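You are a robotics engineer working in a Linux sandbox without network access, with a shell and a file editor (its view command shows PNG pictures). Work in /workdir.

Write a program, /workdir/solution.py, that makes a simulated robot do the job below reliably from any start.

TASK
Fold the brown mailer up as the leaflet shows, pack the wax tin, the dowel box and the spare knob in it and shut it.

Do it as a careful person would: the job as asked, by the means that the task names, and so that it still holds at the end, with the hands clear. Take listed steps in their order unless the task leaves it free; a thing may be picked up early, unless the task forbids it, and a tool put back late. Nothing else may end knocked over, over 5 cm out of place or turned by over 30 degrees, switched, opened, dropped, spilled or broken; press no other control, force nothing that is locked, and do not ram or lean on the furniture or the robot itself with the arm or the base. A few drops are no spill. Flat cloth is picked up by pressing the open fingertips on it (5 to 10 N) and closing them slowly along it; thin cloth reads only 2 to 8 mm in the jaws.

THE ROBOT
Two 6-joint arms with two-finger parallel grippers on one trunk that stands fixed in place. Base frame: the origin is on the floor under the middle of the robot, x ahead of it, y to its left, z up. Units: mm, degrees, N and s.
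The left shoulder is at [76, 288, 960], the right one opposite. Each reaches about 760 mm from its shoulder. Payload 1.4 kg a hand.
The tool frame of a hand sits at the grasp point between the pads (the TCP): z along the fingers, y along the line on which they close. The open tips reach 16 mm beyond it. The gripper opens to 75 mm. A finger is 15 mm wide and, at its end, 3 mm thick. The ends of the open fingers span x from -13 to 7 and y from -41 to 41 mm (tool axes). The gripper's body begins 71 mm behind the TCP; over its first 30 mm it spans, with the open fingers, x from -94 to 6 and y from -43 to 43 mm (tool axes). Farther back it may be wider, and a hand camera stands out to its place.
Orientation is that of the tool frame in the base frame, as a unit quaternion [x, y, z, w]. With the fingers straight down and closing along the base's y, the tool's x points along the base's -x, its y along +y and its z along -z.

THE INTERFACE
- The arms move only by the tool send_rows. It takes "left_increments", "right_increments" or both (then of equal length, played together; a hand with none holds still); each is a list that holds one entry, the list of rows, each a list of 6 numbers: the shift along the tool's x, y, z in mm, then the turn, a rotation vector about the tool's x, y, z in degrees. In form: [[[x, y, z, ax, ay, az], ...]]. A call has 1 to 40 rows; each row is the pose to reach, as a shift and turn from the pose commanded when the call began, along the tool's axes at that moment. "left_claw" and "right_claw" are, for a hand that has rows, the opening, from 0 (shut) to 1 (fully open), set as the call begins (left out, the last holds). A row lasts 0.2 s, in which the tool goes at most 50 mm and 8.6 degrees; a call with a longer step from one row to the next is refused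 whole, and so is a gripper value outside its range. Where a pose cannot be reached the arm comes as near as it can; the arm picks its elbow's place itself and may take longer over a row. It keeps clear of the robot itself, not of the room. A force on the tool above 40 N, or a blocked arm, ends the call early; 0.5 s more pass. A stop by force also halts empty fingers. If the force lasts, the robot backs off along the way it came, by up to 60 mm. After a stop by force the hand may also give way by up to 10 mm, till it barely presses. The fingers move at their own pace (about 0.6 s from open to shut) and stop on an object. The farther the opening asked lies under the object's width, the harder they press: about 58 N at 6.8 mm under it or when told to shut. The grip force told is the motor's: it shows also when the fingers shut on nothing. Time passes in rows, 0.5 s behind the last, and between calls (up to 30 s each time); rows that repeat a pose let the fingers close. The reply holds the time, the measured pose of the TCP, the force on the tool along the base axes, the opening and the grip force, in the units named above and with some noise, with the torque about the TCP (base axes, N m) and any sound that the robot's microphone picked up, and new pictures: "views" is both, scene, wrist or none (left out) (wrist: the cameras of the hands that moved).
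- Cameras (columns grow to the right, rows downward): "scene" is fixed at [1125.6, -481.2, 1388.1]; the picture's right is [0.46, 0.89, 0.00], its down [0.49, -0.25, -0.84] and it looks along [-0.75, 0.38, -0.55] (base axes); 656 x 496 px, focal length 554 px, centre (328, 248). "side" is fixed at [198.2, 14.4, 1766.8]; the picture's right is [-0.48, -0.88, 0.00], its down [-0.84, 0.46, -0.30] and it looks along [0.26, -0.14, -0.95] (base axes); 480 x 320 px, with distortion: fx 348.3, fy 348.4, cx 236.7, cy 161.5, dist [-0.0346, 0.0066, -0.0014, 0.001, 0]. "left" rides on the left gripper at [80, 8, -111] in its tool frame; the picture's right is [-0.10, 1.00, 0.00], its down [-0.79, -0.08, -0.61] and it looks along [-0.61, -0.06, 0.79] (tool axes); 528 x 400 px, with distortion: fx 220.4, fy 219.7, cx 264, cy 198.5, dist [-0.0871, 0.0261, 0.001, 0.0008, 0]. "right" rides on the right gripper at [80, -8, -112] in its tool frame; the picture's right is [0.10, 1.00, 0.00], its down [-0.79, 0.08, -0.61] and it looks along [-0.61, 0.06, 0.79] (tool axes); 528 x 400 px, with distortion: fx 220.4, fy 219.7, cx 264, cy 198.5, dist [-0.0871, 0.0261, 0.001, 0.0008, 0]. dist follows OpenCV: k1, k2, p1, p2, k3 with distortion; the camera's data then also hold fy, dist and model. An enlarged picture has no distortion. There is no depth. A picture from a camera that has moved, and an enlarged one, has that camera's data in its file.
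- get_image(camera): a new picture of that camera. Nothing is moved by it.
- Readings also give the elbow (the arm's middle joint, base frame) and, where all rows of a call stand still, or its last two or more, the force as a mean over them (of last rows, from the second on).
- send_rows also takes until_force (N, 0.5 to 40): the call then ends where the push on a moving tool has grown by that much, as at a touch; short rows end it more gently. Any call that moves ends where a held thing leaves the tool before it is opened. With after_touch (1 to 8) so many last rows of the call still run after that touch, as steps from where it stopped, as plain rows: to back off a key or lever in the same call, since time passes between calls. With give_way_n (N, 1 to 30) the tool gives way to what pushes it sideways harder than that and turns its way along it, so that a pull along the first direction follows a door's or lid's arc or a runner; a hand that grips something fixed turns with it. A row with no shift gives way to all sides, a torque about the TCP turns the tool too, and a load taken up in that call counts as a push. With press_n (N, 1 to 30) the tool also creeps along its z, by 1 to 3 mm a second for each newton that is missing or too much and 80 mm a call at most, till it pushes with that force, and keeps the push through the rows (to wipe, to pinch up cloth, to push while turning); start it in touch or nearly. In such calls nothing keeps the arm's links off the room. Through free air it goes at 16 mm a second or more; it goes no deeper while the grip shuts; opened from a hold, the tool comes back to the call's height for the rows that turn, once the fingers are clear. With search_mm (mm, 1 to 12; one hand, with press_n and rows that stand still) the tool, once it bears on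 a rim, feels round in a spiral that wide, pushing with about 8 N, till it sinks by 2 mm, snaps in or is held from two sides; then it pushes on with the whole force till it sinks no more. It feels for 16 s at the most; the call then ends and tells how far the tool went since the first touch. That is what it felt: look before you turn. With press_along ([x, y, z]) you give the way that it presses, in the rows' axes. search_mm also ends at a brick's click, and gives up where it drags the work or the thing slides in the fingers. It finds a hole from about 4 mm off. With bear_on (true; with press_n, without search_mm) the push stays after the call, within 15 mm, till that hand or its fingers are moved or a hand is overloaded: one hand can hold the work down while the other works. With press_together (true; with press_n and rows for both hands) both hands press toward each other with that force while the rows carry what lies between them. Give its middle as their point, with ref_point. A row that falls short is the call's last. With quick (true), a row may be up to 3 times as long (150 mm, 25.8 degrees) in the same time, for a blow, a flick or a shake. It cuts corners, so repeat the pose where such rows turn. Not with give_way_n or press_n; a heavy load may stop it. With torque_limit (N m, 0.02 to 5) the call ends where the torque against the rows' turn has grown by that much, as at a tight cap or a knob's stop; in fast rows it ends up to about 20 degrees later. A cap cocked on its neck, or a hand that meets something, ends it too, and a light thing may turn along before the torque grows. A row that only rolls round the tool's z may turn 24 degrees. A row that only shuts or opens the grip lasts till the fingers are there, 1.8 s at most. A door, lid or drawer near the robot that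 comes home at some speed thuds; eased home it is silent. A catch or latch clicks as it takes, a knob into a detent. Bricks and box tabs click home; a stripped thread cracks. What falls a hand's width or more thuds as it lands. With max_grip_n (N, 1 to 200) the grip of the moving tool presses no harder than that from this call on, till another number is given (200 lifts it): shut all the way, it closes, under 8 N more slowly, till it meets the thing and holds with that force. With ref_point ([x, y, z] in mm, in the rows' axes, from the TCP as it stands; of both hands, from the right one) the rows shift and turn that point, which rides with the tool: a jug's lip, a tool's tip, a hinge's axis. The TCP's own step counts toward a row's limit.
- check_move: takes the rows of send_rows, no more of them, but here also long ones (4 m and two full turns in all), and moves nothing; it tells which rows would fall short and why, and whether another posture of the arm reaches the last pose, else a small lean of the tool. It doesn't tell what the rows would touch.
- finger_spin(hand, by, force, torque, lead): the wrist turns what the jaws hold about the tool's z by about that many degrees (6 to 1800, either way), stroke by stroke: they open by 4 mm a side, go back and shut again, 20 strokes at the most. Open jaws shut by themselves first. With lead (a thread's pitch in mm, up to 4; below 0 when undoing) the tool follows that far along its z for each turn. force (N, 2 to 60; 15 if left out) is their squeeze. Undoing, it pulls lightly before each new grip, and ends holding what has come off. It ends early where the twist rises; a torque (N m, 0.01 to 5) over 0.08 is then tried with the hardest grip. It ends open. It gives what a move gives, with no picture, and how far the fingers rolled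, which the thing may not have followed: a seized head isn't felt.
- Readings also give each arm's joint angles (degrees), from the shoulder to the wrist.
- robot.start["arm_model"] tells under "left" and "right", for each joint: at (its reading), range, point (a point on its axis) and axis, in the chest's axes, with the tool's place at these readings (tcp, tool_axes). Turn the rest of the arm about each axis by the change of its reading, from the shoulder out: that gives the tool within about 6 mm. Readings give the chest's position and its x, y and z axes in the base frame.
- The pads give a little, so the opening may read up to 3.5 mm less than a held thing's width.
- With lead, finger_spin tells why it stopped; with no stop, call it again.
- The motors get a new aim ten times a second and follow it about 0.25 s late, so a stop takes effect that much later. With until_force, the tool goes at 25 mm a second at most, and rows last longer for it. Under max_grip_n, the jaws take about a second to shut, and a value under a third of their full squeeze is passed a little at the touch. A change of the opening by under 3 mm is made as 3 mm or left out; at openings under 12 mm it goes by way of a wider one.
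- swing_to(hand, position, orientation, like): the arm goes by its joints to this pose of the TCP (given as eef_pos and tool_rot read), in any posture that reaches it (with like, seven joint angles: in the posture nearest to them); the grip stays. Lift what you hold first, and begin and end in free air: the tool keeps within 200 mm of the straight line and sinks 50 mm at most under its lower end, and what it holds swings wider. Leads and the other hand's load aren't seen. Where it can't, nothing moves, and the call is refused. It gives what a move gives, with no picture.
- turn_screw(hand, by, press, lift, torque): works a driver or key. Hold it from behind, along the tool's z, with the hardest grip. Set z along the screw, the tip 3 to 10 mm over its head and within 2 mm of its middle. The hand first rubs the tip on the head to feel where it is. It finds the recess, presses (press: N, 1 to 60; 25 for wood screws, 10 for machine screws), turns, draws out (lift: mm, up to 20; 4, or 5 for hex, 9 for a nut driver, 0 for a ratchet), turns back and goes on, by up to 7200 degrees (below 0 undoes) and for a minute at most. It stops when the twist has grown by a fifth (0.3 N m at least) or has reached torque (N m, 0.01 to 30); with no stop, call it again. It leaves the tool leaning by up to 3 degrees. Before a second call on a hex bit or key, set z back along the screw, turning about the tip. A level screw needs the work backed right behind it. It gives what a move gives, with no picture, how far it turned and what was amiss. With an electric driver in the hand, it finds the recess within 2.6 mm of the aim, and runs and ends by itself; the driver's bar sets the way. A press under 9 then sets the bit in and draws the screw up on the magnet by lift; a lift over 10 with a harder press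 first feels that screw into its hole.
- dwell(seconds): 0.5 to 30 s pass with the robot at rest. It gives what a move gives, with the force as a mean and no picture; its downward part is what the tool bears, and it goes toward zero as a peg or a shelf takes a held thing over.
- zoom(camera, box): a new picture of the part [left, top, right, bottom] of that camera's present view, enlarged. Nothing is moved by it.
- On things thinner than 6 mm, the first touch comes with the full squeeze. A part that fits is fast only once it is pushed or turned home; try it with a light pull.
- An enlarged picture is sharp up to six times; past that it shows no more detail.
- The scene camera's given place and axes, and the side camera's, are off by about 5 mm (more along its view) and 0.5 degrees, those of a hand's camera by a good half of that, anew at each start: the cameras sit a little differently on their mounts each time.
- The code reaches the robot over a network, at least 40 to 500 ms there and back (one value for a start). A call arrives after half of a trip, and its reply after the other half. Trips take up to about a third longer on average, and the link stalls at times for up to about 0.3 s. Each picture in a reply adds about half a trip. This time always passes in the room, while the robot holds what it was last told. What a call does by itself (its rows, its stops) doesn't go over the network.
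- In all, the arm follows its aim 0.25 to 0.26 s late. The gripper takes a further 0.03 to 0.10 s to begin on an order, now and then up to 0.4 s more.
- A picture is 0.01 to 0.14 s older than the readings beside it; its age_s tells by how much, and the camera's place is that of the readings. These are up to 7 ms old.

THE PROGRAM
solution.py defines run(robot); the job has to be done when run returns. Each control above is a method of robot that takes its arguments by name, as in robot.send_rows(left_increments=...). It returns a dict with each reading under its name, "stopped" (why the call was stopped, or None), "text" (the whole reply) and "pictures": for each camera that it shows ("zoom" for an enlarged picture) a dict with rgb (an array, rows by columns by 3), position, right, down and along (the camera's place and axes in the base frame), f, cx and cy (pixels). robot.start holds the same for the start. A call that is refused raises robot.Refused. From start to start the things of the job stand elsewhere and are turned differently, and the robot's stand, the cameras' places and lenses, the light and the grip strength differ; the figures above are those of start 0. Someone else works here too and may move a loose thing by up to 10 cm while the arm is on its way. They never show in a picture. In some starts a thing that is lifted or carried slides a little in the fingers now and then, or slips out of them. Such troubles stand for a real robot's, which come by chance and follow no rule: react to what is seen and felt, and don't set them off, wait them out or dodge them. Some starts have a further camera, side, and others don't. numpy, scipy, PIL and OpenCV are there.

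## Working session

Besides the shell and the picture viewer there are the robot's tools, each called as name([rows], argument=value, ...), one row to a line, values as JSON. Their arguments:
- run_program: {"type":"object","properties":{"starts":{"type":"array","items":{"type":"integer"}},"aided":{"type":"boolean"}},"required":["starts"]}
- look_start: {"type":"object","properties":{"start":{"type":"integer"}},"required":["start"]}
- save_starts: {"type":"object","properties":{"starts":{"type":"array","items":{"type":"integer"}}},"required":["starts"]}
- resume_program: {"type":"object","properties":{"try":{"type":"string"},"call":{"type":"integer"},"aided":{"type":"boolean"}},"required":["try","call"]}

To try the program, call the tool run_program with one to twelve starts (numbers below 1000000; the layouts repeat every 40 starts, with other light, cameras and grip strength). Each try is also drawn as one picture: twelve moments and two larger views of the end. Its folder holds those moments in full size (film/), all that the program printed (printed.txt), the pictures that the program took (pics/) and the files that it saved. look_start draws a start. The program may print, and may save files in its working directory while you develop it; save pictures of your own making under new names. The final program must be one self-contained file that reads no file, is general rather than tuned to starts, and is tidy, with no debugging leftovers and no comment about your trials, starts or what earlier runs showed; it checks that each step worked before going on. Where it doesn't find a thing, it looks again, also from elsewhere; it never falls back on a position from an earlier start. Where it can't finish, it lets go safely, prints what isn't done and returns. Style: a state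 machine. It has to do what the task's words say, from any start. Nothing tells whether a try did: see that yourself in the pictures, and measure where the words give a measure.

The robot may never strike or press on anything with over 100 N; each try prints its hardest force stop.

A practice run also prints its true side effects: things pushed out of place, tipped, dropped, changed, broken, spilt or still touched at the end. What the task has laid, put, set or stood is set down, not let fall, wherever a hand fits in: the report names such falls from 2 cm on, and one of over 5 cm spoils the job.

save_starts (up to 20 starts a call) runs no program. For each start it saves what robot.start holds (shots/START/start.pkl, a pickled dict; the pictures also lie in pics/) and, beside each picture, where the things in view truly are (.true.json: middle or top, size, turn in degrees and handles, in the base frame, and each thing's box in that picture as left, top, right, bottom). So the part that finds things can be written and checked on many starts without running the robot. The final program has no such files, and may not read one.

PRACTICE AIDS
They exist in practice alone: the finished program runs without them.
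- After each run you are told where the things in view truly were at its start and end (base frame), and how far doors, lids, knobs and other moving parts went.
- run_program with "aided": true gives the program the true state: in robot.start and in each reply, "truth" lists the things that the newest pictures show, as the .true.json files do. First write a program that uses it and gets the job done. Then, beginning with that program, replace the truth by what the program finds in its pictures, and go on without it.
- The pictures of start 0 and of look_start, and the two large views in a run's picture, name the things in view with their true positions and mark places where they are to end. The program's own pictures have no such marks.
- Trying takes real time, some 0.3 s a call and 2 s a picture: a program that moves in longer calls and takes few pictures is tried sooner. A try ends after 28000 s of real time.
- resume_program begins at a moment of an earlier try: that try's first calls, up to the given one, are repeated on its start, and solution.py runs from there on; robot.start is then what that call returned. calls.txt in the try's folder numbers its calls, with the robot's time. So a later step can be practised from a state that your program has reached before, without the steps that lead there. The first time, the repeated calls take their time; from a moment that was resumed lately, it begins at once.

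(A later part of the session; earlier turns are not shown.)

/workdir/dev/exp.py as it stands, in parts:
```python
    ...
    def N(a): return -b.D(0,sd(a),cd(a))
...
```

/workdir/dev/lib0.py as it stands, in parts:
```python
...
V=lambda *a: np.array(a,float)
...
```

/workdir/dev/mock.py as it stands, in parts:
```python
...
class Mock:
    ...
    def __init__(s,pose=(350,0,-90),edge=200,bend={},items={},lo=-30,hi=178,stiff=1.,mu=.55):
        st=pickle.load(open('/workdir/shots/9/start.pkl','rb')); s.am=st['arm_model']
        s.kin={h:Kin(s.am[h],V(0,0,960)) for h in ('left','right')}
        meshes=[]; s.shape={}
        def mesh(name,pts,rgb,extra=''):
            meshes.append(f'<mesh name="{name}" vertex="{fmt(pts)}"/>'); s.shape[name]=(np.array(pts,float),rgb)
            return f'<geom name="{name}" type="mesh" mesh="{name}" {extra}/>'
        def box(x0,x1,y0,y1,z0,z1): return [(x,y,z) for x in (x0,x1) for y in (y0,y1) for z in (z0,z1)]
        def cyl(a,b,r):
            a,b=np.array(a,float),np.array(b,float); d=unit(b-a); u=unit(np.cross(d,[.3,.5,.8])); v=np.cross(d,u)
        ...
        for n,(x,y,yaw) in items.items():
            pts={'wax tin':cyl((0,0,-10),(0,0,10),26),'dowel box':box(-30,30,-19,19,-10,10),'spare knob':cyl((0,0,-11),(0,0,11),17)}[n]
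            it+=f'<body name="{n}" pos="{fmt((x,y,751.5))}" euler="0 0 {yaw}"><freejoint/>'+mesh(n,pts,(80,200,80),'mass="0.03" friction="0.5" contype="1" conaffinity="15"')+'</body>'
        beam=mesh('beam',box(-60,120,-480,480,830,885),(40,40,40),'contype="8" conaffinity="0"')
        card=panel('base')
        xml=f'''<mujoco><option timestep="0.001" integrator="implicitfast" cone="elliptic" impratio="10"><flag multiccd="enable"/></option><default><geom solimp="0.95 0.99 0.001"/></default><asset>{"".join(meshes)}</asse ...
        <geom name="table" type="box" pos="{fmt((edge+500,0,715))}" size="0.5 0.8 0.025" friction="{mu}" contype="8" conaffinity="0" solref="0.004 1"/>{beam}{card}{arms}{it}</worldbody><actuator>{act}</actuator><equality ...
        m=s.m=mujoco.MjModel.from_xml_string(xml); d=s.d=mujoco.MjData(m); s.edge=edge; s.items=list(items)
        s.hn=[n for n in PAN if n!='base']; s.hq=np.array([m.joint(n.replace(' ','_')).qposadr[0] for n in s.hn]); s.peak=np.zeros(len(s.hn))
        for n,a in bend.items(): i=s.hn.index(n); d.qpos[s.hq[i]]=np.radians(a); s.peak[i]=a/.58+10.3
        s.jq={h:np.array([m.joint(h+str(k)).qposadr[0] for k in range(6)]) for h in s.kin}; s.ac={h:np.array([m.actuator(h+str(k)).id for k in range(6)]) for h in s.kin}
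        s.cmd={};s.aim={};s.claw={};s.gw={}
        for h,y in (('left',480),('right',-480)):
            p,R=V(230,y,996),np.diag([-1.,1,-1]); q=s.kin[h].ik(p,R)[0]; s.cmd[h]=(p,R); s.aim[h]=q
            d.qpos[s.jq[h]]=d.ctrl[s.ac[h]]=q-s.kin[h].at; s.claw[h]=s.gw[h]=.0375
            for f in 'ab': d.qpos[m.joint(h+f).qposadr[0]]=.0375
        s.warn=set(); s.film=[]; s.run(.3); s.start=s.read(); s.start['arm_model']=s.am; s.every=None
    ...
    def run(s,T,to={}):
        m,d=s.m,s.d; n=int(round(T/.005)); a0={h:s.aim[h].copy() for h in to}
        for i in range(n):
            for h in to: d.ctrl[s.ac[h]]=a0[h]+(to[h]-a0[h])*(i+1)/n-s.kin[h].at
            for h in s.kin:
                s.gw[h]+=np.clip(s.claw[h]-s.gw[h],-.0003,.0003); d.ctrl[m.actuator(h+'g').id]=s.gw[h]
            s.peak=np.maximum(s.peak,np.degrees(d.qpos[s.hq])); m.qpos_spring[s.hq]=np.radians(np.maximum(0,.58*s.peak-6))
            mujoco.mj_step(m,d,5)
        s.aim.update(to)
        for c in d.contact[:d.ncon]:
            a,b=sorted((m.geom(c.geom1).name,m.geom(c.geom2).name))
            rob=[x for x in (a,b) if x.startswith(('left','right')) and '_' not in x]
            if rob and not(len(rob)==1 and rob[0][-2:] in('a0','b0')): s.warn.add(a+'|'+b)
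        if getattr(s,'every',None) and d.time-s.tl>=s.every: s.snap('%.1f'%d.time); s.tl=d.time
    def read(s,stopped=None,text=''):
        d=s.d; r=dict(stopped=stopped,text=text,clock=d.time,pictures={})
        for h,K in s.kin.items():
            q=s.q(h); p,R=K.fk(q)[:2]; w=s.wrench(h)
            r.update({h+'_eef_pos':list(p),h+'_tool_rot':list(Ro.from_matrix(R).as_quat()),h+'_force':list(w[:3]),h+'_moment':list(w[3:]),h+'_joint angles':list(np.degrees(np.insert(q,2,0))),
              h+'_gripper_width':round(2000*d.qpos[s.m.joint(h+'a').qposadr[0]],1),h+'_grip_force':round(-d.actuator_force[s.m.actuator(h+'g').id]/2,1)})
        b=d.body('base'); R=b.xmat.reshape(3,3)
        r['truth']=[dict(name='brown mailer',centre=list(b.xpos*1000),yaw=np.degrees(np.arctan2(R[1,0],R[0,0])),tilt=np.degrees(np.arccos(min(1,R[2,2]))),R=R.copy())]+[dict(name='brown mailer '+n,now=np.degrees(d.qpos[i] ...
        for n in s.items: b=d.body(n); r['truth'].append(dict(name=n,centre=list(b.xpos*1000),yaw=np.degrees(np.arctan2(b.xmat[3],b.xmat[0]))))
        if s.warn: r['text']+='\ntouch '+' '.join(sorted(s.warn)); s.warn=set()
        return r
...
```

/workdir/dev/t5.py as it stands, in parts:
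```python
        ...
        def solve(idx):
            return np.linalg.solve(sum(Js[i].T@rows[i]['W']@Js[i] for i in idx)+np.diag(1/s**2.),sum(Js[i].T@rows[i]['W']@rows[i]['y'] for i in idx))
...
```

View /workdir/dev/v.png

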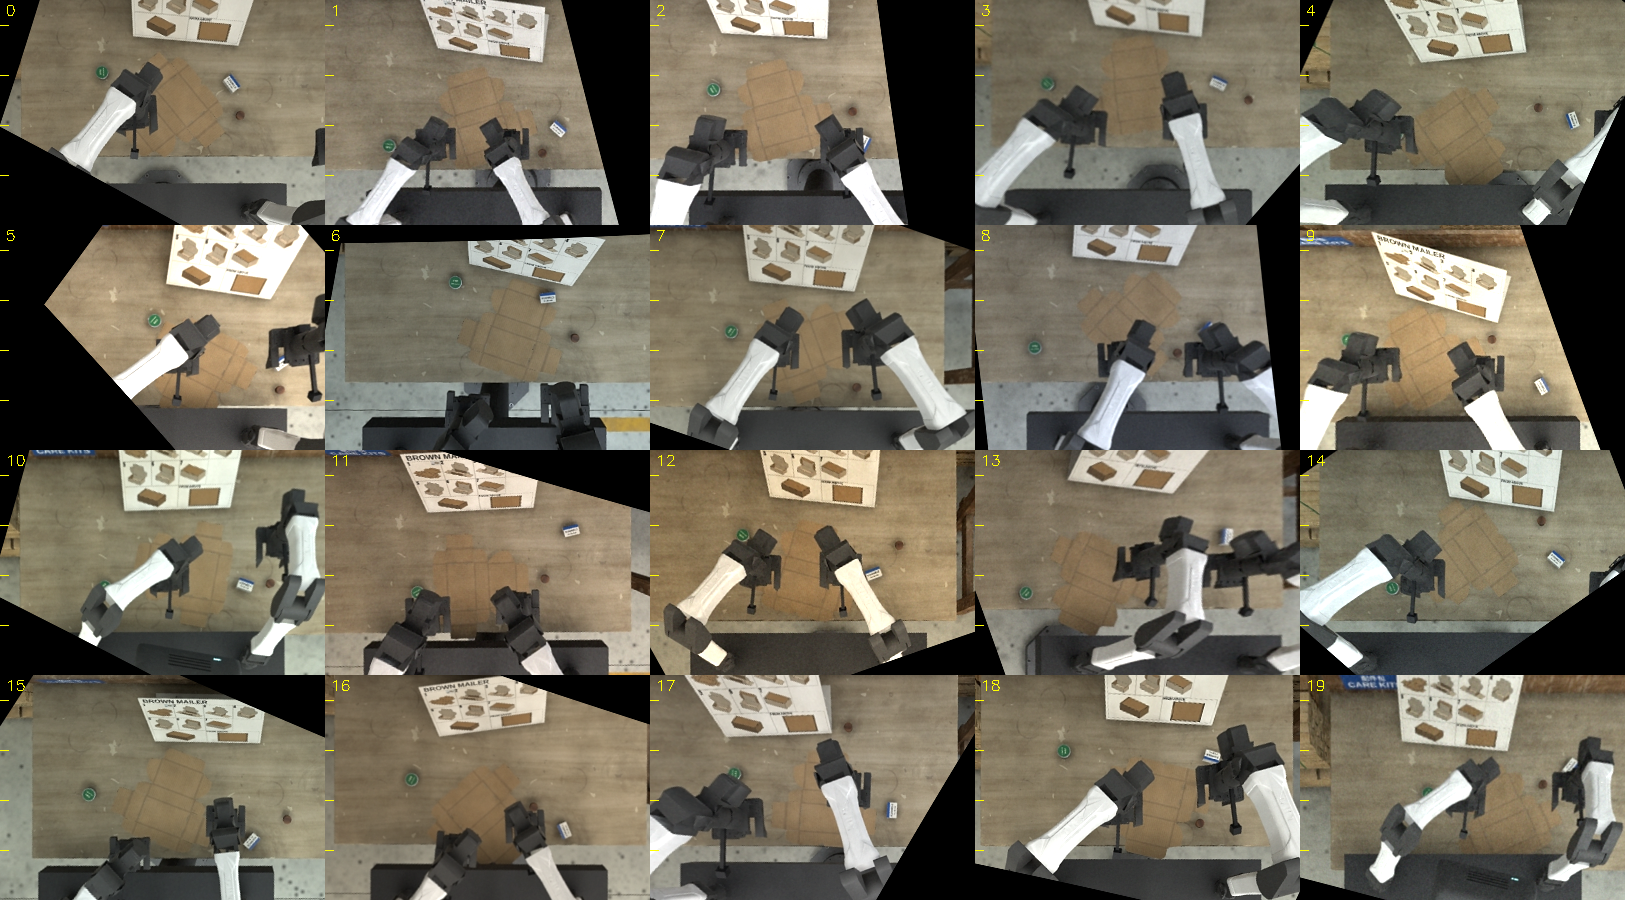

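```bash
cd /workdir; ls dev/old; for f in $(ls dev/old | grep -E '02[3-7]'); do echo "## $f"; cat dev/old/$f; done | head -120; cat runs/028_start9/log.txt | head -40
```

```text
exp_021_next.py
exp_022_next.py
exp_023_next.py
exp_024_next.py
exp_025_next.py
exp_026_next.py
exp_027_next.py
exp_028_next.py
exp_029_next.py
exp_030_next.py
exp_031_next.py
## exp_023_next.py
def run(robot):
    r=begin(robot,9); h='left'
    def setup():
        global o,u,R0,s
        c,M=r.mailer(); o=c+M@V(25,-56,0); u=-M[:,1]; R0=frame(-Z,-M[:,0]); s=np.sign(R0[:,1]@u)
    setup(); r.swing('right',PARK['right'],DOWN)
    R=lambda t: rot(np.cross(u,Z),t)@R0
    def rep(t):
        d=r.tip(h)-o; T=r.true(h)[1]
        r.rep((t,V(d@u,d[2]),'tilt %.1f'%np.degrees(np.arcsin(T[:,2]@u)),'w',r.last[h+'_gripper_width'],r.last[h+'_grip_force'],'M%.2f'%(V(*r.last[h+'_moment'])@np.cross(u,Z))),h)
    r.swing(h,o+18.5*u+60*Z,R(-2)); r.go(h,o+18.5*u+6*Z,hold=2); rep('hover')
    p=o+18.5*u+.8*Z
    r.go(h,p,F=14*Z,hold=1); rep('down')
    r.go(h,p,F=14*Z,claw=0,max_grip_n=14,hold=5); rep('clamp'); r.zoom(r.tip(h),130,h)
    pi=(0,-s*r.last[h+'_gripper_width']/2,16); p=r.tip(h,pi); p[2]=741.6; r.des[h]=r.true(h)
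    for t in (0,10,20,30,40,48):
        r.go(h,p,R(t),pt=pi,F=24*Z,ang=4); rep(t)
        if r.last[h+'_gripper_width']<40: break
    r.zoom(r.tip(h),130,h)
    if r.truth['front wall']['now']<30: return
    r.go(h,p+8*Z,R(48),pt=pi,claw=1,hold=3); rep('open')
    r.go(h,o+25*u+70*Z,R(0)); r.look(); rep('away'); setup()
    a=r.truth['front wall']['now']
    A=lambda rad,a: o+rad*(u*cd(a)+Z*sd(a))+1*Z
    r.go(h,A(28,a)+40*Z,R(-25),claw=.6);r.go(h,A(28,a)+3*Z); rep('straddle')
    r.go(h,A(28,55),claw=0,max_grip_n=200,hold=4); rep('pinch'); r.zoom(r.tip(h),130,h)
    for am in (70,90,105,120,135,150):
        r.path(h,[(A(28,a),R(a-90)) for a in range(max(65,am-50),am+1,5)],claw=0); rep(('fold',am))
        r.path(h,[(A(28,a),R(a-90)) for a in range(am,max(60,am-31),-5)]); rep('  back')
        r.go(h,A(28,max(65,am-30)),claw=.5,hold=3); rep('free'); r.go(h,A(28,max(65,am-30)),claw=0,hold=3)
## exp_024_next.py
def run(robot):
    r=begin(robot,9); h='left'
    def setup():
        global o,u,R0,s
        c,M=r.mailer(); o=c+M@V(25,-56,0); u=-M[:,1]; R0=frame(-Z,-M[:,0]); s=np.sign(R0[:,1]@u)
    setup(); r.swing('right',PARK['right'],DOWN)
    R=lambda t: rot(np.cross(u,Z),t)@R0
    def rep(t):
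        d=r.tip(h)-o; T=r.true(h)[1]; w=r.last[h+'_gripper_width']; a=r.tip(h,(0,-s*w/2,16))-o; b=r.tip(h,(0,s*w/2,16))-o
        r.rep((t,'in',V(a@u,a[2]),'out',V(b@u,b[2]),'tilt %.1f'%np.degrees(np.arcsin(T[:,2]@u)),'w',w,r.last[h+'_gripper_width'] and r.last[h+'_grip_force'],'M%.2f'%(V(*r.last[h+'_moment'])@np.cross(u,Z))),h)
    r.swing(h,o+17.5*u+60*Z,R(0))
    for G in (6,6,8):
        r.go(h,o+17.5*u+20*Z,R(0),claw=1); r.go(h,o+17.5*u+6*Z,hold=2); rep('hover')
        p=o+17.5*u+.8*Z
        r.go(h,p,F=18*Z,hold=1); rep('down')
        r.go(h,p,F=18*Z,claw=0,max_grip_n=G,hold=6); rep('clamp')
        pi=(0,-s*r.last[h+'_gripper_width']/2,16); p=r.tip(h,pi); p[2]=741.6; r.des[h]=r.true(h)
        for t in (2,10,17,24,31,40,48):
            r.go(h,p,R(t),pt=pi,F=26*Z,ang=4); rep(t)
            if r.last[h+'_gripper_width']<40 or (t>5 and r.truth['front wall']['now']<t-3): break
        ok=r.truth['front wall']['now']>35
        r.go(h,p+8*Z,pt=pi,claw=1,hold=3); rep('open')
        r.go(h,o+25*u+70*Z,R(0)); r.look(); rep('away'); setup()
        if ok: break
    else: return
    a=r.truth['front wall']['now']
    A=lambda rad,a: o+rad*(u*cd(a)+Z*sd(a))+1*Z
    r.go(h,A(28,a)+40*Z,R(-25),claw=.6);r.go(h,A(28,a)+3*Z); rep('straddle')
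    r.go(h,A(28,55),claw=0,max_grip_n=200,hold=4); rep('pinch'); r.zoom(r.tip(h),130,h)
    for am in (70,90,105,120,135,150):
        r.path(h,[(A(28,a),R(a-90)) for a in range(max(65,am-50),am+1,5)],claw=0); rep(('fold',am))
        r.path(h,[(A(28,a),R(a-90)) for a in range(am,max(60,am-31),-5)]); rep('  back')
        r.go(h,A(28,max(65,am-30)),claw=.5,hold=3); rep('free'); r.go(h,A(28,max(65,am-30)),claw=0,hold=3)
## exp_025_next.py
def run(robot):
    r=begin(robot,9); h='left'
    def setup():
        global o,u,R0,s
        c,M=r.mailer(); o=c+M@V(25,-56,0); u=-M[:,1]; R0=frame(-Z,-M[:,0]); s=np.sign(R0[:,1]@u)
    setup(); r.swing('right',PARK['right'],DOWN)
    R=lambda t: rot(np.cross(u,Z),t)@R0
    def rep(t):
        d=r.tip(h)-o; T=r.true(h)[1]; w=r.last[h+'_gripper_width']; a=r.tip(h,(0,-s*w/2,16))-o; b=r.tip(h,(0,s*w/2,16))-o
        r.rep((t,'in',V(a@u,a[2]),'out',V(b@u,b[2]),'tilt %.1f'%np.degrees(np.arcsin(T[:,2]@u)),'w',w,r.last[h+'_gripper_width'] and r.last[h+'_grip_force'],'M%.2f'%(V(*r.last[h+'_moment'])@np.cross(u,Z))),h)
    r.swing(h,o+17.5*u+60*Z,R(0))
    for G in (14,14,14,14):
        a0=r.truth.get('front wall',{}).get('now',0)
        r.go(h,o+18*u+20*Z,R(-2),claw=1); r.go(h,o+18*u+6*Z,hold=2)
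        p=o+18*u+.8*Z
        r.go(h,p,F=24*Z,hold=1); rep('down')
        r.go(h,p,F=24*Z,claw=0,max_grip_n=G,hold=5); rep('clamp')
        pi=(0,-s*r.last[h+'_gripper_width']/2,16); p=r.tip(h,pi); p[2]=741.6; r.des[h]=r.true(h)
        for t in (0,10,17,24,31,40,48):
            r.go(h,p,R(t),pt=pi,F=28*Z,ang=4,max_grip_n=G if t<12 else 7,claw=0); rep(t)
            if r.last[h+'_gripper_width']<40 or (t>5 and r.truth['front wall']['now']<t-3): break
        ok=r.truth['front wall']['now']>35
        r.go(h,p+8*Z,pt=pi,claw=1,hold=3); rep('open')
        r.go(h,o+25*u+70*Z,R(0)); r.look(); rep('away'); setup()
        if ok: break
    else: return
    a=r.truth['front wall']['now']
    A=lambda rad,a: o+rad*(u*cd(a)+Z*sd(a))+1*Z
    r.go(h,A(28,a)+40*Z,R(-25),claw=.6);r.go(h,A(28,a)+3*Z); rep('straddle')
    r.go(h,A(28,55),claw=0,max_grip_n=200,hold=4); rep('pinch'); r.zoom(r.tip(h),130,h)
    for am in (70,90,105,120,135,150):
        r.path(h,[(A(28,a),R(a-90)) for a in range(max(65,am-50),am+1,5)],claw=0); rep(('fold',am))
        r.path(h,[(A(28,a),R(a-90)) for a in range(am,max(60,am-31),-5)]); rep('  back')
        r.go(h,A(28,max(65,am-30)),claw=.5,hold=3); rep('free'); r.go(h,A(28,max(65,am-30)),claw=0,hold=3)
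## exp_026_next.py
def run(robot):
    r=resume(robot,'026_start9',33); h='left'
    def setup():
        global o,u,R0,s
        c,M=r.mailer(); o=c+M@V(25,-56,0); u=-M[:,1]; R0=frame(-Z,-M[:,0]); s=np.sign(R0[:,1]@u)
    setup()
    R=lambda t: rot(np.cross(u,Z),t)@R0
    def rep(t):
        d=r.tip(h)-o; T=r.true(h)[1]; w=r.last[h+'_gripper_width']; a=r.tip(h)-o
        r.rep((t,V(a@u,a[2]),'tilt %.1f'%np.degrees(np.arcsin(T[:,2]@u)),'w',w,'M%.2f'%((V(*r.last[h+'_moment'])+np.cross(r.pose(h)[0]-o,r.last[h+'_force'])/1000)@np.cross(u,Z))),h)
    r.go(h,r.tip(h),F=8*Z); r.go(h,r.tip(h)+10*Z+8*u,claw=1,hold=3); rep('open')
    r.go(h,o+25*u+70*Z,R(0)); r.look(); rep('away'); setup()
    a=r.truth['front wall']['now']
    A=lambda rad,a: o+rad*(u*cd(a)+Z*sd(a))+1*Z
    r.go(h,o+32*u+50*Z,R(-20),claw=.8);r.go(h,o+30*u+16*Z); rep('straddle')
    r.path(h,[(A(26,55),R(-20))],claw=0,max_grip_n=200,hold=4); rep('pinch'); r.zoom(r.tip(h),130,h)
    for am in (75,90,105,120,135,150):
        r.path(h,[(A(26,a),R(a-90)) for a in range(max(70,am-50),am+1,5)],claw=0); rep(('fold',am))
        ab=max(65,am-30)
39 down [17.1  0.6] tilt -0.0 w 74.5 M-0.33 e [-4.1  6.   8.3] F [-2.7 -3.3 20.9] 326,114,741,-61 fw=23
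40 clamp [14.7 -0.1] tilt -0.7 w 66.9 M-0.23 e [-1.9  6.7  7.6] F [-2.4 -1.2 19.8] 326,113,741,-61 fw=23
41 10 [12.4  5.5] tilt 9.6 w 57.4 M-0.21 e [-5.2 10.9  9. ] F [-0.8  1.5 19.3] 326,114,741,-61 fw=46
42 20 [4.  6.2] tilt 17.3 w 33.4 M-0.21 e [-12.9  10.2   9.3] F [ 2.3  0.3 17.1] 326,113,741,-61 fw=82
43 30 [-4.7  4.6] tilt 25.5 w 14.8 M-0.14 e [-21.2   9.8  11.7] F [ 0.3  1.2 12.1] 327,113,741,-61 fw=108
44 40 [-10.3   1.9] tilt 34.2 w 1.1 M-0.07 e [-30.6   7.9  17.5] F [-2.8  0.2  7.1] 331,113,741,-62 fw=125
46 open [13.3 28.2] tilt 45.0 w 74.5 M-0.06 e [-12.5  -7.2  16.2] F [ 0.9 -3.5  8.3] 332,114,741,-62 fw=67
48 away [25.  69.6] tilt 0.4 w 74.9 M-0.07 e [-0.4  0.8 -0.2] F [-0.8  0.9 -0.4] 335,118,741,-62 fw=67
50 straddle [10.8 28.9] tilt -22.8 w 54.0 M0.03 e [0.6 0.9 0.6] F [0.7 0.  1.3] 335,118,741,-62 fw=67
51 pinch [ 9.5 28.9] tilt -22.9 w 1.5 M0.04 e [-0.6  0.4 -0.4] F [0.7 0.1 0.1] 336,118,741,-62 fw=67
54 ('fold', 90) [-0.9 31.9] tilt -0.4 w 1.5 M-0.14 e [0.3 0.9 1.2] F [-1.9 -0.3  0.4] 336,117,742,-62 fw=89
55   back [17.6 25.6] tilt -34.5 w 1.5 M0.04 e [-0.3 -0.2  0.3] F [0.1 1.4 0.3] 335,116,741,-63 fw=55
56 free [17.  25.6] tilt -35.1 w 44.8 M0.02 e [ 0.2 -0.1  0.2] F [ 0.6  0.4 -0.3] 333,117,741,-62 fw=56
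58 ('fold', 105) [-9.1 30.2] tilt 14.7 w 1.5 M-0.11 e [ 1.6 -0.3  0.5] F [-1.5  0.7  0.3] 337,116,742,-62 fw=104
59   back [11.3 29.1] tilt -19.8 w 1.5 M0.12 e [-0.9 -0.5  0.3] F [0.2 1.2 1.4] 334,117,742,-62 fw=70
60 free [10.7 29.4] tilt -19.8 w 44.8 M0.00 e [ 0.1 -1.1  0.5] F [-0.3  0.4 -0.1] 335,117,741,-62 fw=67
62 ('fold', 120) [-14.9  27.4] tilt 27.7 w 1.5 M-0.16 e [0.4 0.7 0.1] F [-1.4  0.7  1. ] 336,117,741,-62 fw=117
63   back [ 2.7 31.3] tilt -5.2 w 1.5 M0.00 e [-0.2 -0.3  0.7] F [-1.3  0.8  0.2] 335,117,741,-62 fw=85
64 free [ 2.8 31.3] tilt -5.0 w 44.8 M0.04 e [-0.2 -0.4  0.7] F [ 0.6 -0.4 -0.2] 335,118,741,-62 fw=67
66 ('fold', 132) [-20.   25.6] tilt 39.5 w 1.5 M-0.15 e [0.3 0.6 1.8] F [-2.5  2.9  1.6] 334,117,741,-62 fw=129
67   back [-3.1 32.9] tilt 7.2 w 1.5 M0.04 e [-1.   0.8  2.3] F [ 1.4 -2.1  5.5] 333,118,741,-62 fw=97
68 free [-3.5 31.3] tilt 7.0 w 45.2 M-0.00 e [ 0.  -0.5  0.7] F [-0.8  0.5 -0.6] 334,119,741,-62 fw=73
70 ('fold', 144) [-23.5  20.3] tilt 51.9 w 1.5 M-0.23 e [-0.4  0.3  0.9] F [-3.1  1.   0.9] 333,118,741,-62 fw=142 rfe=-2 lfe=-2
  ik margin -1.4288061324143781 [330.2  87.1 768. ]
71   back [-8.9 30.4] tilt 19.2 w 1.5 M0.08 e [-1.2  0.2  1.2] F [ 2.9 -0.6  4. ] 333,118,741,-62 fw=109 rfe=-1 lfe=-1
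72 free [-9.6 30.2] tilt 19.2 w 44.8 M0.01 e [-0.1 -0.4  1. ] F [0.1 0.  0.3] 336,120,741,-62 fw=83 rfe=-1 lfe=-1
76 end [-28.4  85.1] tilt 19.3 w 45.2 M-0.08 e [-0.6 -0.9 -0.9] F [-0.8  0.2  0.1] 339,120,741,-62 fw=77 rfe=-1 lfe=-1
78 30s [-28.9  85.9] tilt 19.2 w 45.2 M0.04 e [ 0.2 -1.3 -0.1] F [ 0.1 -0.2 -0.3] 339,120,741,-62 fw=77 rfe=-1 lfe=-1
```

```bash
cd /workdir; cat dev/flat.py; cat dev/t7.py; cat dev/t5.py
```

```text
import pickle,cv2,numpy as np,sys
from scipy.spatial.transform import Rotation as Ro
from scipy.ndimage import map_coordinates
sys.path.insert(0,'dev')
from ortho import proj
np.set_printoptions(precision=2,suppress=True,linewidth=200)
def arc(cx,cy,r,a0,a1,n=5): return [(cx+r*np.cos(a),cy+r*np.sin(a)) for a in np.radians(np.linspace(a0,a1,n))]
HALF=[(0,269.2)]+arc(61.3,247.2,22,90,0)+[(83.3,219.6),(87.4,219.6),(87.4,215.5),(133.5,199),(133.7,165),(130,152),(122,139),(112,126),(100,116),(87.4,111),(93.4,109),(120,106),(145.7,92),(145.7,60),(145.7,56),(149.8,56),(154.6,53.5),(207.7,51),
 (207.7,-51),(154.6,-53.5),(149.8,-56),(145.7,-56),(145.7,-60),(145.7,-92),(120,-106),(93.4,-109),(90,-109.3),(11,-109.3)]+arc(0,-109.3,11,20,90,4)
def samples(step=5):
    P=[];N=[];I=[]
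    H=np.array(HALF)
    for sx in (1,-1):
        for i in range(len(H)-1):
            a,b=H[i]*[sx,1],H[i+1]*[sx,1]; L=np.linalg.norm(b-a)
            if L<5: continue
            n=max(1,int(L/step)); d=(b-a)/L
            for k in range(n): P.append(a+(b-a)*(k+.5)/n); N.append(sx*np.array([-d[1],d[0]])); I.append(i)
    P=np.c_[P,np.full(len(P),1.6)]; N=np.c_[N,np.zeros(len(N))]
    return P,N,np.array(I)
def cardness(rgb):
    f=rgb.astype(np.float32)+4; L=f.mean(2)
    return np.log(f[...,0]/f[...,2])*.5+np.log(f[...,0]/f[...,1]),L
def moved(p,x):
    R=Ro.from_rotvec(np.radians(x[3:])).as_matrix(); q=dict(p); q['position']=p['position']+x[:3]
    for k in ('right','down','along'): q[k]=R@p[k]
    return q
def fit(p,P,N,mask=None,ranges=(30,30,16,16,8,8,4,4,3),x=None):
    C,L=cardness(p['rgb']); x=np.zeros(6) if x is None else x.copy(); H,W=C.shape
    bad=(L<42) if mask is None else mask
    bad=cv2.dilate(bad.astype(np.uint8),np.ones((5,5),np.uint8))
    for rg in ranges:
        q=moved(p,x); uv=proj(q,P); T=np.cross(N,[0,0,1.]); t=proj(q,P+T)-uv; t/=np.linalg.norm(t,axis=1)[:,None]
        n=np.c_[-t[:,1],t[:,0]]; n*=np.sign(((proj(q,P+N)-uv)*n).sum(1))[:,None]
        d=P-q['position']; z=d@q['along']
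        ok=(z>20)&(uv[:,0]>3)&(uv[:,0]<W-4)&(uv[:,1]>3)&(uv[:,1]<H-4)&(np.linalg.norm(d,axis=1)<2*z)
        w=max(2,rg//3); s=np.arange(-rg-w,rg+w+.1,.5)
        g=uv[:,None]+n[:,None]*s[None,:,None]
        def samp(I,b=cv2.INTER_LINEAR): return np.mean([cv2.remap(I,(g+k*t[:,None]).astype(np.float32),None,b,borderMode=cv2.BORDER_REPLICATE) for k in (-1.5,0,1.5)],0)
        c=samp(C); b=samp(bad.astype(np.float32))
        k=np.arange(-2*w,2*w+1); ker=np.sign(k)*(1-np.abs(k)/(2*w+1)); ker/=np.abs(ker).sum()/2
        r=-cv2.filter2D(c,-1,ker[None].astype(np.float32)); r[cv2.dilate(b,np.ones((1,2*w+1),np.uint8))>0]=0
        r=r[:,2*w:-2*w]; ss=s[2*w:-2*w]
        j=np.argmax(r*np.exp(-(ss/rg)**2*.4),1); j=np.clip(j,1,len(ss)-2); i=np.arange(len(j))
        a0,a1,a2=r[i,j-1],r[i,j],r[i,j+1]; off=ss[j]+.5*np.clip(.5*(a0-a2)/np.minimum(a0-2*a1+a2,-1e-6),-1,1)
        ok&=a1>.06
        J=np.stack([((proj(moved(p,x+e*.1),P)-uv)*n).sum(1)*10 for e in np.eye(6)],1)
        dx=np.zeros(6); pri=1/np.array([8,8,8,4,4,4.])**2
        for it in range(8):
            sg=max(.5,rg/4*(2 if it<3 else 1)); e=off-J@dx; ww=ok/(1+(e/sg)**2)**2/sg**2/4
            A=J.T@(J*ww[:,None])+np.diag(pri); dx=np.linalg.solve(A,J.T@(ww*off)-pri*x)
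        x+=dx
    e=off-J@dx
    return x,dict(ok=ok,e=e,uv=uv,n=n,off=off,cov=np.linalg.inv(A),mm=e/np.abs(((proj(q,P+N)-uv)*n).sum(1)))
if __name__=='__main__':
    from mont import mont
    D,T=pickle.load(open('runs/021_start9/cal.pkl','rb'))
    a=np.radians(-61.2); M=Ro.from_rotvec([0,0,a]).as_matrix(); P,N,I=samples(); P=P@M.T+[321,111,740]; N=N@M.T
    ims=[]; E={}
    for d in D:
        p=d['pic']; p['rgb']=cv2.imdecode(p['rgb'],1)
        x,r=fit(p,P,N); d['x']=x; d['cov']=r['cov']; inl=r['ok']&(abs(r['e'])<1.5); d['inl']=inl.sum()/r['ok'].sum()
        print(d['h'],x,np.sqrt(np.diag(r['cov'])),r['ok'].sum(),inl.sum(),'%.2f'%r['e'][inl].std())
        if d['inl']>.8:
            for i,m in zip(I[r['ok']],r['mm'][r['ok']]): E.setdefault(i,[]).append(m)
        im=p['rgb'][:,:,::-1].copy()
        for u,o,g in zip(r['uv'],r['ok'],inl):
            if 0<u[0]<528 and 0<u[1]<400: cv2.circle(im,(int(round(u[0])),int(round(u[1]))),1,(0,255,0) if g else (0,0,255) if o else (255,0,0),-1)
        ims.append(im)
    for i in sorted(E): print(HALF[i],HALF[i+1],len(E[i]),'%.2f'%np.median(E[i]))
    mont(ims[:6]+ims[22:28],'dev/v.png',4,.8)
    pickle.dump(D,open('dev/cal9.pkl','wb'))
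import sys,pickle,glob; sys.path.insert(0,'dev')
src=open('dev/lib0.py').read().replace("LOG=open('log.txt','w')",''); exec(src)
from ortho import proj
np.set_printoptions(precision=2,suppress=True,linewidth=200)
D=pickle.load(open('dev/cal9b.pkl','rb')); st=pickle.load(open('shots/9/start.pkl','rb'))
def sk(v): return np.cross(np.eye(3),v)
def apex(im,u):
    g=im.astype(np.float32)[...,0]; u0,v0=int(u[0])-14,int(u[1])-14
    w=cv2.resize(g[v0:v0+32,u0:u0+28],None,fx=8,fy=8,interpolation=cv2.INTER_CUBIC)
    m=w<(np.percentile(w,3)*.5+np.percentile(w[:30],50)*.5)+5; ys,xs=np.nonzero(m); top=ys<ys.min()+16
    return V((xs[top].mean()+.5)/8-.5+u0,(ys.min()+.5)/8-.5+v0+.5)
out={}
for h in ('left','right'):
    K=Kin(st['arm_model'][h],V(0,0,960)); Js=[];Ws=[];ys=[]; Dh=[d for d in D if d['h']==h]
    for d in Dh:
        q=np.radians(np.array(d['q'])[K.i]); p,R,J,pts=K.fk(q); c=d['pic']['position']; A=J[3:].T; r=np.pi/180
        Jj=np.vstack([np.cross(A,c-pts).T*r,A.T])
        Jb=np.block([[np.eye(3),-sk(c-K.pt[0])*r],[np.zeros((3,3)),np.eye(3)]])
        Jc=np.block([[R,np.zeros((3,3))],[np.zeros((3,3)),R]])
        com=p+R@V(-30,0,-110); tau=np.array([A[k]@np.cross(com-pts[k],-Z) for k in range(6)])/100
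        Js.append(np.hstack([Jj,Jb,Jj*tau,Jc])); Ws.append(d['info']/6); ys.append(d['x'])
    s=np.r_[[2]*6,4,4,4,2,2,2,[1]*6,3,3,3,.4,.4,.4]
    H=sum(J.T@W@J for J,W in zip(Js,Ws))+np.diag(1/s**2); g=sum(J.T@W@y for J,W,y in zip(Js,Ws,ys))
    th=np.linalg.solve(H,g); print(h,th[18:])
    from flat import moved
    med=np.median([x['pic']['rgb'] for x in Dh],0); p,R=Dh[0]['pose']; pic=Dh[0]['pic']
    for sg in (1,-1):
        P=p+R@V(6,38.5*sg,16); u=proj(pic,P); m=apex(med,u)
        J=np.stack([proj(moved(pic,np.r_[R@e[:3],R@e[3:]]),P)-u for e in np.eye(6)],1); J=np.c_[np.zeros((2,18)),J]
        print(m-u,J@th); H=H+J.T@J/.5**2; g=g+J.T@(m-u)/.5**2
    th=np.linalg.solve(H,g); print(th); out[h]=th
pickle.dump(out,open('dev/theta9.pkl','wb'))
import sys,pickle,glob; sys.path.insert(0,'dev')
src=open('dev/lib0.py').read().replace("LOG=open('log.txt','w')",''); exec(src)
np.set_printoptions(precision=2,suppress=True,linewidth=200)
D=pickle.load(open('dev/cal9b.pkl','rb')); st=pickle.load(open('shots/9/start.pkl','rb'))
def sk(v): return np.cross(np.eye(3),v)
for h in ('left','right'):
    K=Kin(st['arm_model'][h],V(0,0,960)); rows=[]
    for d in [d for d in D if d['h']==h]:
        q=np.radians(np.array(d['q'])[K.i]); p,R,J,pts=K.fk(q); c=d['pic']['position']; A=J[3:].T; r=np.pi/180
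        Jj=np.vstack([np.cross(A,c-pts).T*r,A.T])
        Jb=np.block([[np.eye(3),-sk(c-K.pt[0])*r],[np.zeros((3,3)),np.eye(3)]])
        Jc=np.block([[R,np.zeros((3,3))],[np.zeros((3,3)),R]])
        # gravity moments
        com=p+R@V(-30,0,-110); tau=np.array([A[k]@np.cross(com-pts[k],-Z) for k in range(6)])/100
        tip=p+R@V(0,0,16); Tt=np.c_[np.eye(3),-sk(tip-c)*r]
        rows.append(dict(j=Jj,b=Jb,c=Jc,g=Jj*tau,y=d['x'],W=d['info'],T=Tt,q=q))
    pri=dict(j=[2]*6,b=[4,4,4,2,2,2],c=[3,3,3,.4,.4,.4],g=[1]*6)
    for use in ('b','jc','bc','jbc','jbcg'):
        s=np.concatenate([pri[k] for k in use]); Js=[np.hstack([r[k] for k in use]) for r in rows]
        def solve(idx):
            return np.linalg.solve(sum(Js[i].T@rows[i]['W']@Js[i] for i in idx)+np.diag(1/s**2.),sum(Js[i].T@rows[i]['W']@rows[i]['y'] for i in idx))
        th=solve(range(len(rows))); e=[rows[i]['y']-Js[i]@solve([k for k in range(len(rows)) if k!=i]) for i in range(len(rows))]
        te=np.array([r['T']@x for r,x in zip(rows,e)])
        print(h,use,'chi2 %.1f'%np.mean([x@r['W']@x for r,x in zip(rows,e)]),'tip rms',np.sqrt((te**2).mean(0)),'rot',np.sqrt((np.array(e)[:,3:]**2).mean(0)),th)
    print('meas sd at tip',np.mean([np.sqrt(np.diag(r['T']@np.linalg.inv(r['W'])@r['T'].T)) for r in rows],0))
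```

```bash
cd /workdir; mkdir -p src; cat > src/10_rig.py <<'E'
"""Folds a roll-end mailer from its flat blank, packs three things in it and shuts it.

Lengths are in mm, angles in degrees and forces in N. The mailer's own frame has its
origin under the middle of the base, y toward the lid and z up.
"""
from collections import namedtuple

import cv2
import numpy as np
from scipy.spatial.transform import Rotation

X, Y, Z = np.eye(3)
RAD = np.pi / 180
LEFT, RIGHT = HANDS = ('left', 'right')
OTHER = {LEFT: RIGHT, RIGHT: LEFT}
OUTWARD = {LEFT: 1, RIGHT: -1}


class Trouble(Exception):
    """A step did not come out as it should."""


# ------------------------------------------------------------------ geometry

def vec(*parts):
    return np.array(parts, float)


def unit(v):
    return np.asarray(v, float) / np.linalg.norm(v)


def sin(degrees):
    return np.sin(degrees * RAD)


def cos(degrees):
    return np.cos(degrees * RAD)


def wrap(degrees):
    return (degrees + 180) % 360 - 180


def skew(v):
    return np.array([[0, -v[2], v[1]], [v[2], 0, -v[0]], [-v[1], v[0], 0]], float)


def spin(rotation_vector):
    """The matrix of a rotation vector given in degrees."""
    return cv2.Rodrigues(np.asarray(rotation_vector, float) * RAD)[0]


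def turn_of(matrix):
    return Rotation.from_matrix(matrix).as_rotvec(degrees=True)


def upright(camera):
    """The hand with its fingers down and its camera toward that bearing."""
    return spin(camera * Z) @ np.diag([1., -1, -1])


def blend(a, b, share):
    return a[0] + (b[0] - a[0]) * share, a[1] @ spin(turn_of(a[1].T @ b[1]) * share)


class Place:
    """A frame that lies on the table."""

    def __init__(self, x, y, yaw, z=740.):
        self.origin, self.yaw, self.axes = vec(x, y, z), yaw, spin(yaw * Z)

    def at(self, x, y, z=0.):
        return self.origin + self.axes @ vec(x, y, z)

    def along(self, x, y, z=0.):
        return self.axes @ vec(x, y, z)

    def local(self, points):
        return (points - self.origin) @ self.axes

    def hand(self, lean_x, lean_y, camera):
        """A hand that leans toward x, then toward y, with its camera toward that bearing."""
        return self.axes @ spin(-lean_y * X) @ spin(lean_x * Y) @ upright(camera)


# ------------------------------------------------------------------ the arms

TIP = vec(0, 0, 16)
OPEN = 75.
JOINTS = [0, 1, 3, 4, 5, 6]
STIFFNESS = vec(450, 400, 400, 11, 11, 11)  # N m per radian
ERRORS = 24  # joint zeros, arm mount, sag by joint, camera mount; six of each

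# Where a point of the hand is to be, and the force that the hand is to meet there.
Aim = namedtuple('Aim', 'at axes force point', defaults=(np.zeros(3), TIP))


class Arm:
    """One arm's kinematics, and how far the real arm lies from what its motors read."""

    def __init__(self, model, chest):
        self.home = vec(*model['at'])[JOINTS] * RAD
        self.limits = np.array(model['range'])[JOINTS] * RAD
        self.pivots = np.array(model['point'])[JOINTS] + chest
        self.shafts = np.array([unit(model['axis'][k]) for k in JOINTS])
        self.skews = [skew(shaft) for shaft in self.shafts]
        self.tcp = vec(*model['tcp']) + chest
        self.tool = Rotation.from_matrix(np.array(model['tool_axes']).T).as_matrix()
        self.errors = np.zeros(ERRORS)

    def forward(self, q):
        axes, shift = np.eye(3), np.zeros(3)
        pivots, shafts = np.zeros((2, 6, 3))
        for k, (angle, cross) in enumerate(zip(q - self.home, self.skews)):
            pivots[k], shafts[k] = axes @ self.pivots[k] + shift, axes @ self.shafts[k]
            axes = axes + axes @ (np.sin(angle) * cross + (1 - np.cos(angle)) * cross @ cross)
            shift = pivots[k] - axes @ self.pivots[k]
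        tcp = axes @ self.tcp + shift
        return tcp, axes @ self.tool, np.vstack([np.cross(shafts, tcp - pivots).T, shafts.T]), pivots

    def inverse(self, tcp, axes, q=None):
        """The joint angles for a pose, and the degrees that are left to the nearest limit."""
        if q is None:
            wrist = tcp + axes @ vec(-44, 0, -166) - self.pivots[0]
            bearing = np.arctan2(wrist[1], wrist[0]) / RAD
            roll = wrap(np.arctan2(axes[1, 0], axes[0, 0]) / RAD - bearing - 180)
            q = vec(bearing * self.shafts[0, 2], 30, 90, 55, 90, roll * self.shafts[5, 2]) * RAD
        for _ in range(40):
            now, now_axes, jacobian, _ = self.forward(q)
            miss = np.r_[tcp - now, 200 * RAD * turn_of(axes @ now_axes.T)]
            if np.abs(miss).max() < .02:
                return q, min((q - self.limits[:, 0]).min(), (self.limits[:, 1] - q).min()) / RAD
            jacobian[3:] *= 200
            change = np.linalg.solve(jacobian.T @ jacobian + 4 * np.eye(6), jacobian.T @ miss)
            q = q + change * min(1, .5 / np.abs(change).max())
        return q, -99.

    def sensitivity(self, q):
        """How the TCP shifts and turns with each of the arm's own errors."""
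        tcp, axes, jacobian, pivots = self.forward(q)
        joints = np.vstack([jacobian[:3] * RAD, jacobian[3:]])
        mount = np.eye(6)
        mount[:3, 3:] = -skew(tcp - self.pivots[0]) * RAD
        weight = tcp + axes @ vec(-30, 0, -110)
        load = (jacobian[3:].T * np.cross(weight - pivots, -Z)).sum(1) / 100
        return np.hstack([joints, mount, joints * load])

    def error(self, q):
        error = self.sensitivity(q) @ self.errors[:18]
        return error[:3], spin(error[3:])

    def command(self, tcp, axes, force, moment, q):
        """The pose to ask for, so that the hand truly comes to this one against that load."""
        q, _ = self.inverse(tcp, axes, q)
        shift, twist = self.error(q)
        tcp, axes = tcp - shift, twist.T @ axes
        q, margin = self.inverse(tcp, axes, q)
        if margin < 0:
            raise Trouble(f'a hand cannot reach {tcp.round()}')
        if force.any():
            give = self.forward(q)[2].T @ np.r_[force, moment] / 1000 / STIFFNESS
            tcp, axes = self.forward(q - give)[:2]
        return tcp, axes, q


class Rig:
    """The robot, moved and read in true poses."""

    def __init__(self, robot):
        self.robot, self.reading = robot, robot.start
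        chest = vec(*robot.start['chest position'])
        self.arms = {hand: Arm(robot.start['arm_model'][hand], chest) for hand in HANDS}
        self.sent, self.goal = {}, {}
        for hand in HANDS:
            self.settle(hand)

    def call(self, control, **arguments):
        reply = getattr(self.robot, control)(**arguments)
        if 'left_eef_pos' in reply:
            self.reading = reply
        return reply

    def joints(self, hand):
        return vec(*self.reading[hand + '_joint angles'])[JOINTS] * RAD

    def width(self, hand):
        return self.reading[hand + '_gripper_width']

    def force(self, hand):
        return vec(*self.reading[hand + '_force'])

    def read_pose(self, hand):
        return (vec(*self.reading[hand + '_eef_pos']),
                Rotation.from_quat(self.reading[hand + '_tool_rot']).as_matrix())

    def pose(self, hand):
        tcp, axes = self.read_pose(hand)
        shift, twist = self.arms[hand].error(self.joints(hand))
        return tcp + shift, twist @ axes

    def here(self, hand, point=TIP):
        tcp, axes = self.pose(hand)
        return Aim(tcp + axes @ point, axes, point=point)

    def settle(self, hand):
        """Takes the measured pose as the commanded one, as the robot does after a stop."""
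        self.sent[hand], self.goal[hand] = self.read_pose(hand), self.here(hand)

    def reaches(self, hand, aims):
        """The least margin to a joint's limit over these aims."""
        q, least = None, 180
        for aim in aims:
            q, margin = self.arms[hand].inverse(aim.at - aim.axes @ aim.point, aim.axes, q)
            least = min(least, margin)
        return least

    def swing(self, hand, aim):
        """Goes to the aim through free air, by the joints."""
        arm, none = self.arms[hand], np.zeros(3)
        tcp, axes, q = arm.command(aim.at - aim.axes @ aim.point, aim.axes, none, none, None)
        start, q0 = self.here(hand, aim.point).at, self.joints(hand)
        way = []
        for share in np.linspace(0, 1, 11)[1:]:
            way.append(Aim(start + (aim.at - start) * share, arm.forward(q0 + (q - q0) * share)[1], point=aim.point))
        self.move({hand: way[:-1] + [aim]}, step=45, turn=8)

    def move(self, ways, widths={}, step=30, turn=6, hold=0, **options):
        """Leads each hand through its aims, both in step, and sets the jaws as it begins."""
        legs = max(map(len, ways.values()))
        ways = {hand: [self.goal[hand]] + way + way[-1:] * (legs - len(way)) for hand, way in ways.items()}
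        rows = {hand: [self.sent[hand]] for hand in ways}
        q = {hand: self.joints(hand) for hand in ways}
        for leg in range(legs):
            ends, count = {}, 1
            for hand, way in ways.items():
                a, b = way[leg:leg + 2]
                start = a.at + a.axes @ (b.point - a.point)
                ends[hand] = (start, a.axes), (b.at, b.axes)
                count = max(count, np.linalg.norm(b.at - start) / step,
                            np.linalg.norm(turn_of(a.axes.T @ b.axes)) / turn)
            for share in np.linspace(0, 1, int(np.ceil(count)) + 1)[1:]:
                poses = {}
                for hand, way in ways.items():
                    a, b = way[leg:leg + 2]
                    at, axes = blend(*ends[hand], share)
                    force, lever = a.force + (b.force - a.force) * share, axes @ b.point
                    *poses[hand], q[hand] = self.arms[hand].command(
                        at - lever, axes, force, np.cross(lever, force), q[hand])
                self.append_rows(rows, poses)
        for hand, way in ways.items():
            self.goal[hand] = way[-1]
            rows[hand] = rows[hand][1:] + rows[hand][-1:] * hold
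        options.update({hand + '_claw': float(np.clip(width / OPEN, 0, 1)) for hand, width in widths.items()})
        self.play(rows, options)

    @staticmethod
    def append_rows(rows, poses):
        """Adds a pose for each hand, in as many rows as the longest step takes."""
        last = {hand: rows[hand][-1] for hand in poses}
        count = max(max(np.linalg.norm(pose[0] - last[hand][0]) / 48,
                        np.linalg.norm(turn_of(last[hand][1].T @ pose[1])) / 8.3) for hand, pose in poses.items())
        for share in np.linspace(0, 1, int(count) + 2)[1:]:
            for hand, pose in poses.items():
                rows[hand].append(blend(last[hand], pose, share))

    def play(self, rows, options):
        for first in range(0, max(map(len, rows.values())), 40):
            for hand, poses in rows.items():
                tcp, axes = self.sent[hand]
                options[hand + '_increments'] = [[np.r_[(at - tcp) @ axes, turn_of(axes.T @ to)].tolist()
                                                  for at, to in poses[first:first + 40]]]
                self.sent[hand] = poses[first:first + 40][-1]
            reply = self.call('send_rows', **options)
            short = 'out of reach' in reply['text'] or 'passed its limit' in reply['text']
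            if short or reply['stopped']:
                for hand in rows:
                    self.settle(hand)
                raise Trouble('a move fell short' if short else f'a move was stopped ({reply["stopped"]})')

    def go(self, hand, *aims, width=None, **options):
        self.move({hand: list(aims) or [self.goal[hand]]}, {} if width is None else {hand: width}, **options)

    def grip(self, hand, width, force=200, hold=3):
        self.go(hand, width=width, hold=hold, max_grip_n=force)

    def shift(self, hand, by, **options):
        self.go(hand, self.goal[hand]._replace(at=self.goal[hand].at + by, force=np.zeros(3)), **options)

    def park(self, hand):
        self.swing(hand, Aim(vec(260, 470 * OUTWARD[hand], 930), upright(180)))
E
python3 - <<'E'
import pickle
s=pickle.load(open('/workdir/shots/9/start.pkl','rb')); print(list(s.keys())); print(s['arm_model']['right']['axis'], s['arm_model']['right']['range'])
import re
m=open('/workdir/dev/mock.py').read()
m=m.replace("s.peak=np.maximum(s.peak,np.degrees(d.qpos[s.hq])); m.qpos_spring[s.hq]=np.radians(np.maximum(0,.58*s.peak-6))",
"""a=np.degrees(d.qpos[s.hq]); s.peak[0]=np.maximum(s.peak[0],a); s.peak[1]=np.maximum(s.peak[1],-a); cap=np.maximum(0,.58*s.peak[:2]-6)
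            s.peak[2]=np.clip(np.clip(s.peak[2],a-13,a+13),np.where(cap[1]>0,-cap[1],.39*cap[0]),cap[0]); m.qpos_spring[s.hq]=np.radians(s.peak[2])""")
m=m.replace("s.peak=np.zeros(len(s.hn))","s.peak=np.zeros((3,len(s.hn)))").replace("s.peak[i]=a/.58+10.3","s.peak[0,i]=a/.58+10.3; s.peak[2,i]=a").replace("lo=-30","lo=-100")
m=m.replace("r=dict(stopped=stopped,text=text,clock=d.time,pictures={})","r=dict(stopped=stopped,text=text,clock=d.time,pictures={}); r['chest position']=[0,0,960]")
m=m.replace("V(230,y,996)","V(260,y,914)")
open('/workdir/dev/mock.py','w').write(m)
E
```

```text
['stopped', 'text', 'clock', 'left_eef_pos', 'left_tool_rot', 'left_force', 'left_moment', 'left_gripper_width', 'left_grip_force', 'left_joint angles', 'left_elbow', 'right_eef_pos', 'right_tool_rot', 'right_force', 'right_moment', 'right_gripper_width', 'right_grip_force', 'right_joint angles', 'right_elbow', 'chest position', 'chest axes', 'pictures', 'arm_model']
[[0.0, 0.0, 1.0], [-0.5417, 0.8406, 0.0], [0.0, 0.0, 0.0], [-0.5417, 0.8406, 0.0], [-0.5417, 0.8406, 0.0], [-0.8406, -0.5417, -0.003], [0.0006, 0.0045, -1.0]] [[-148.0, 173.0], [-88.0, 118.0], [0.0, 0.0], [2.0, 175.0], [-88.0, 88.0], [2.0, 178.0], [-118.0, 118.0]]
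```

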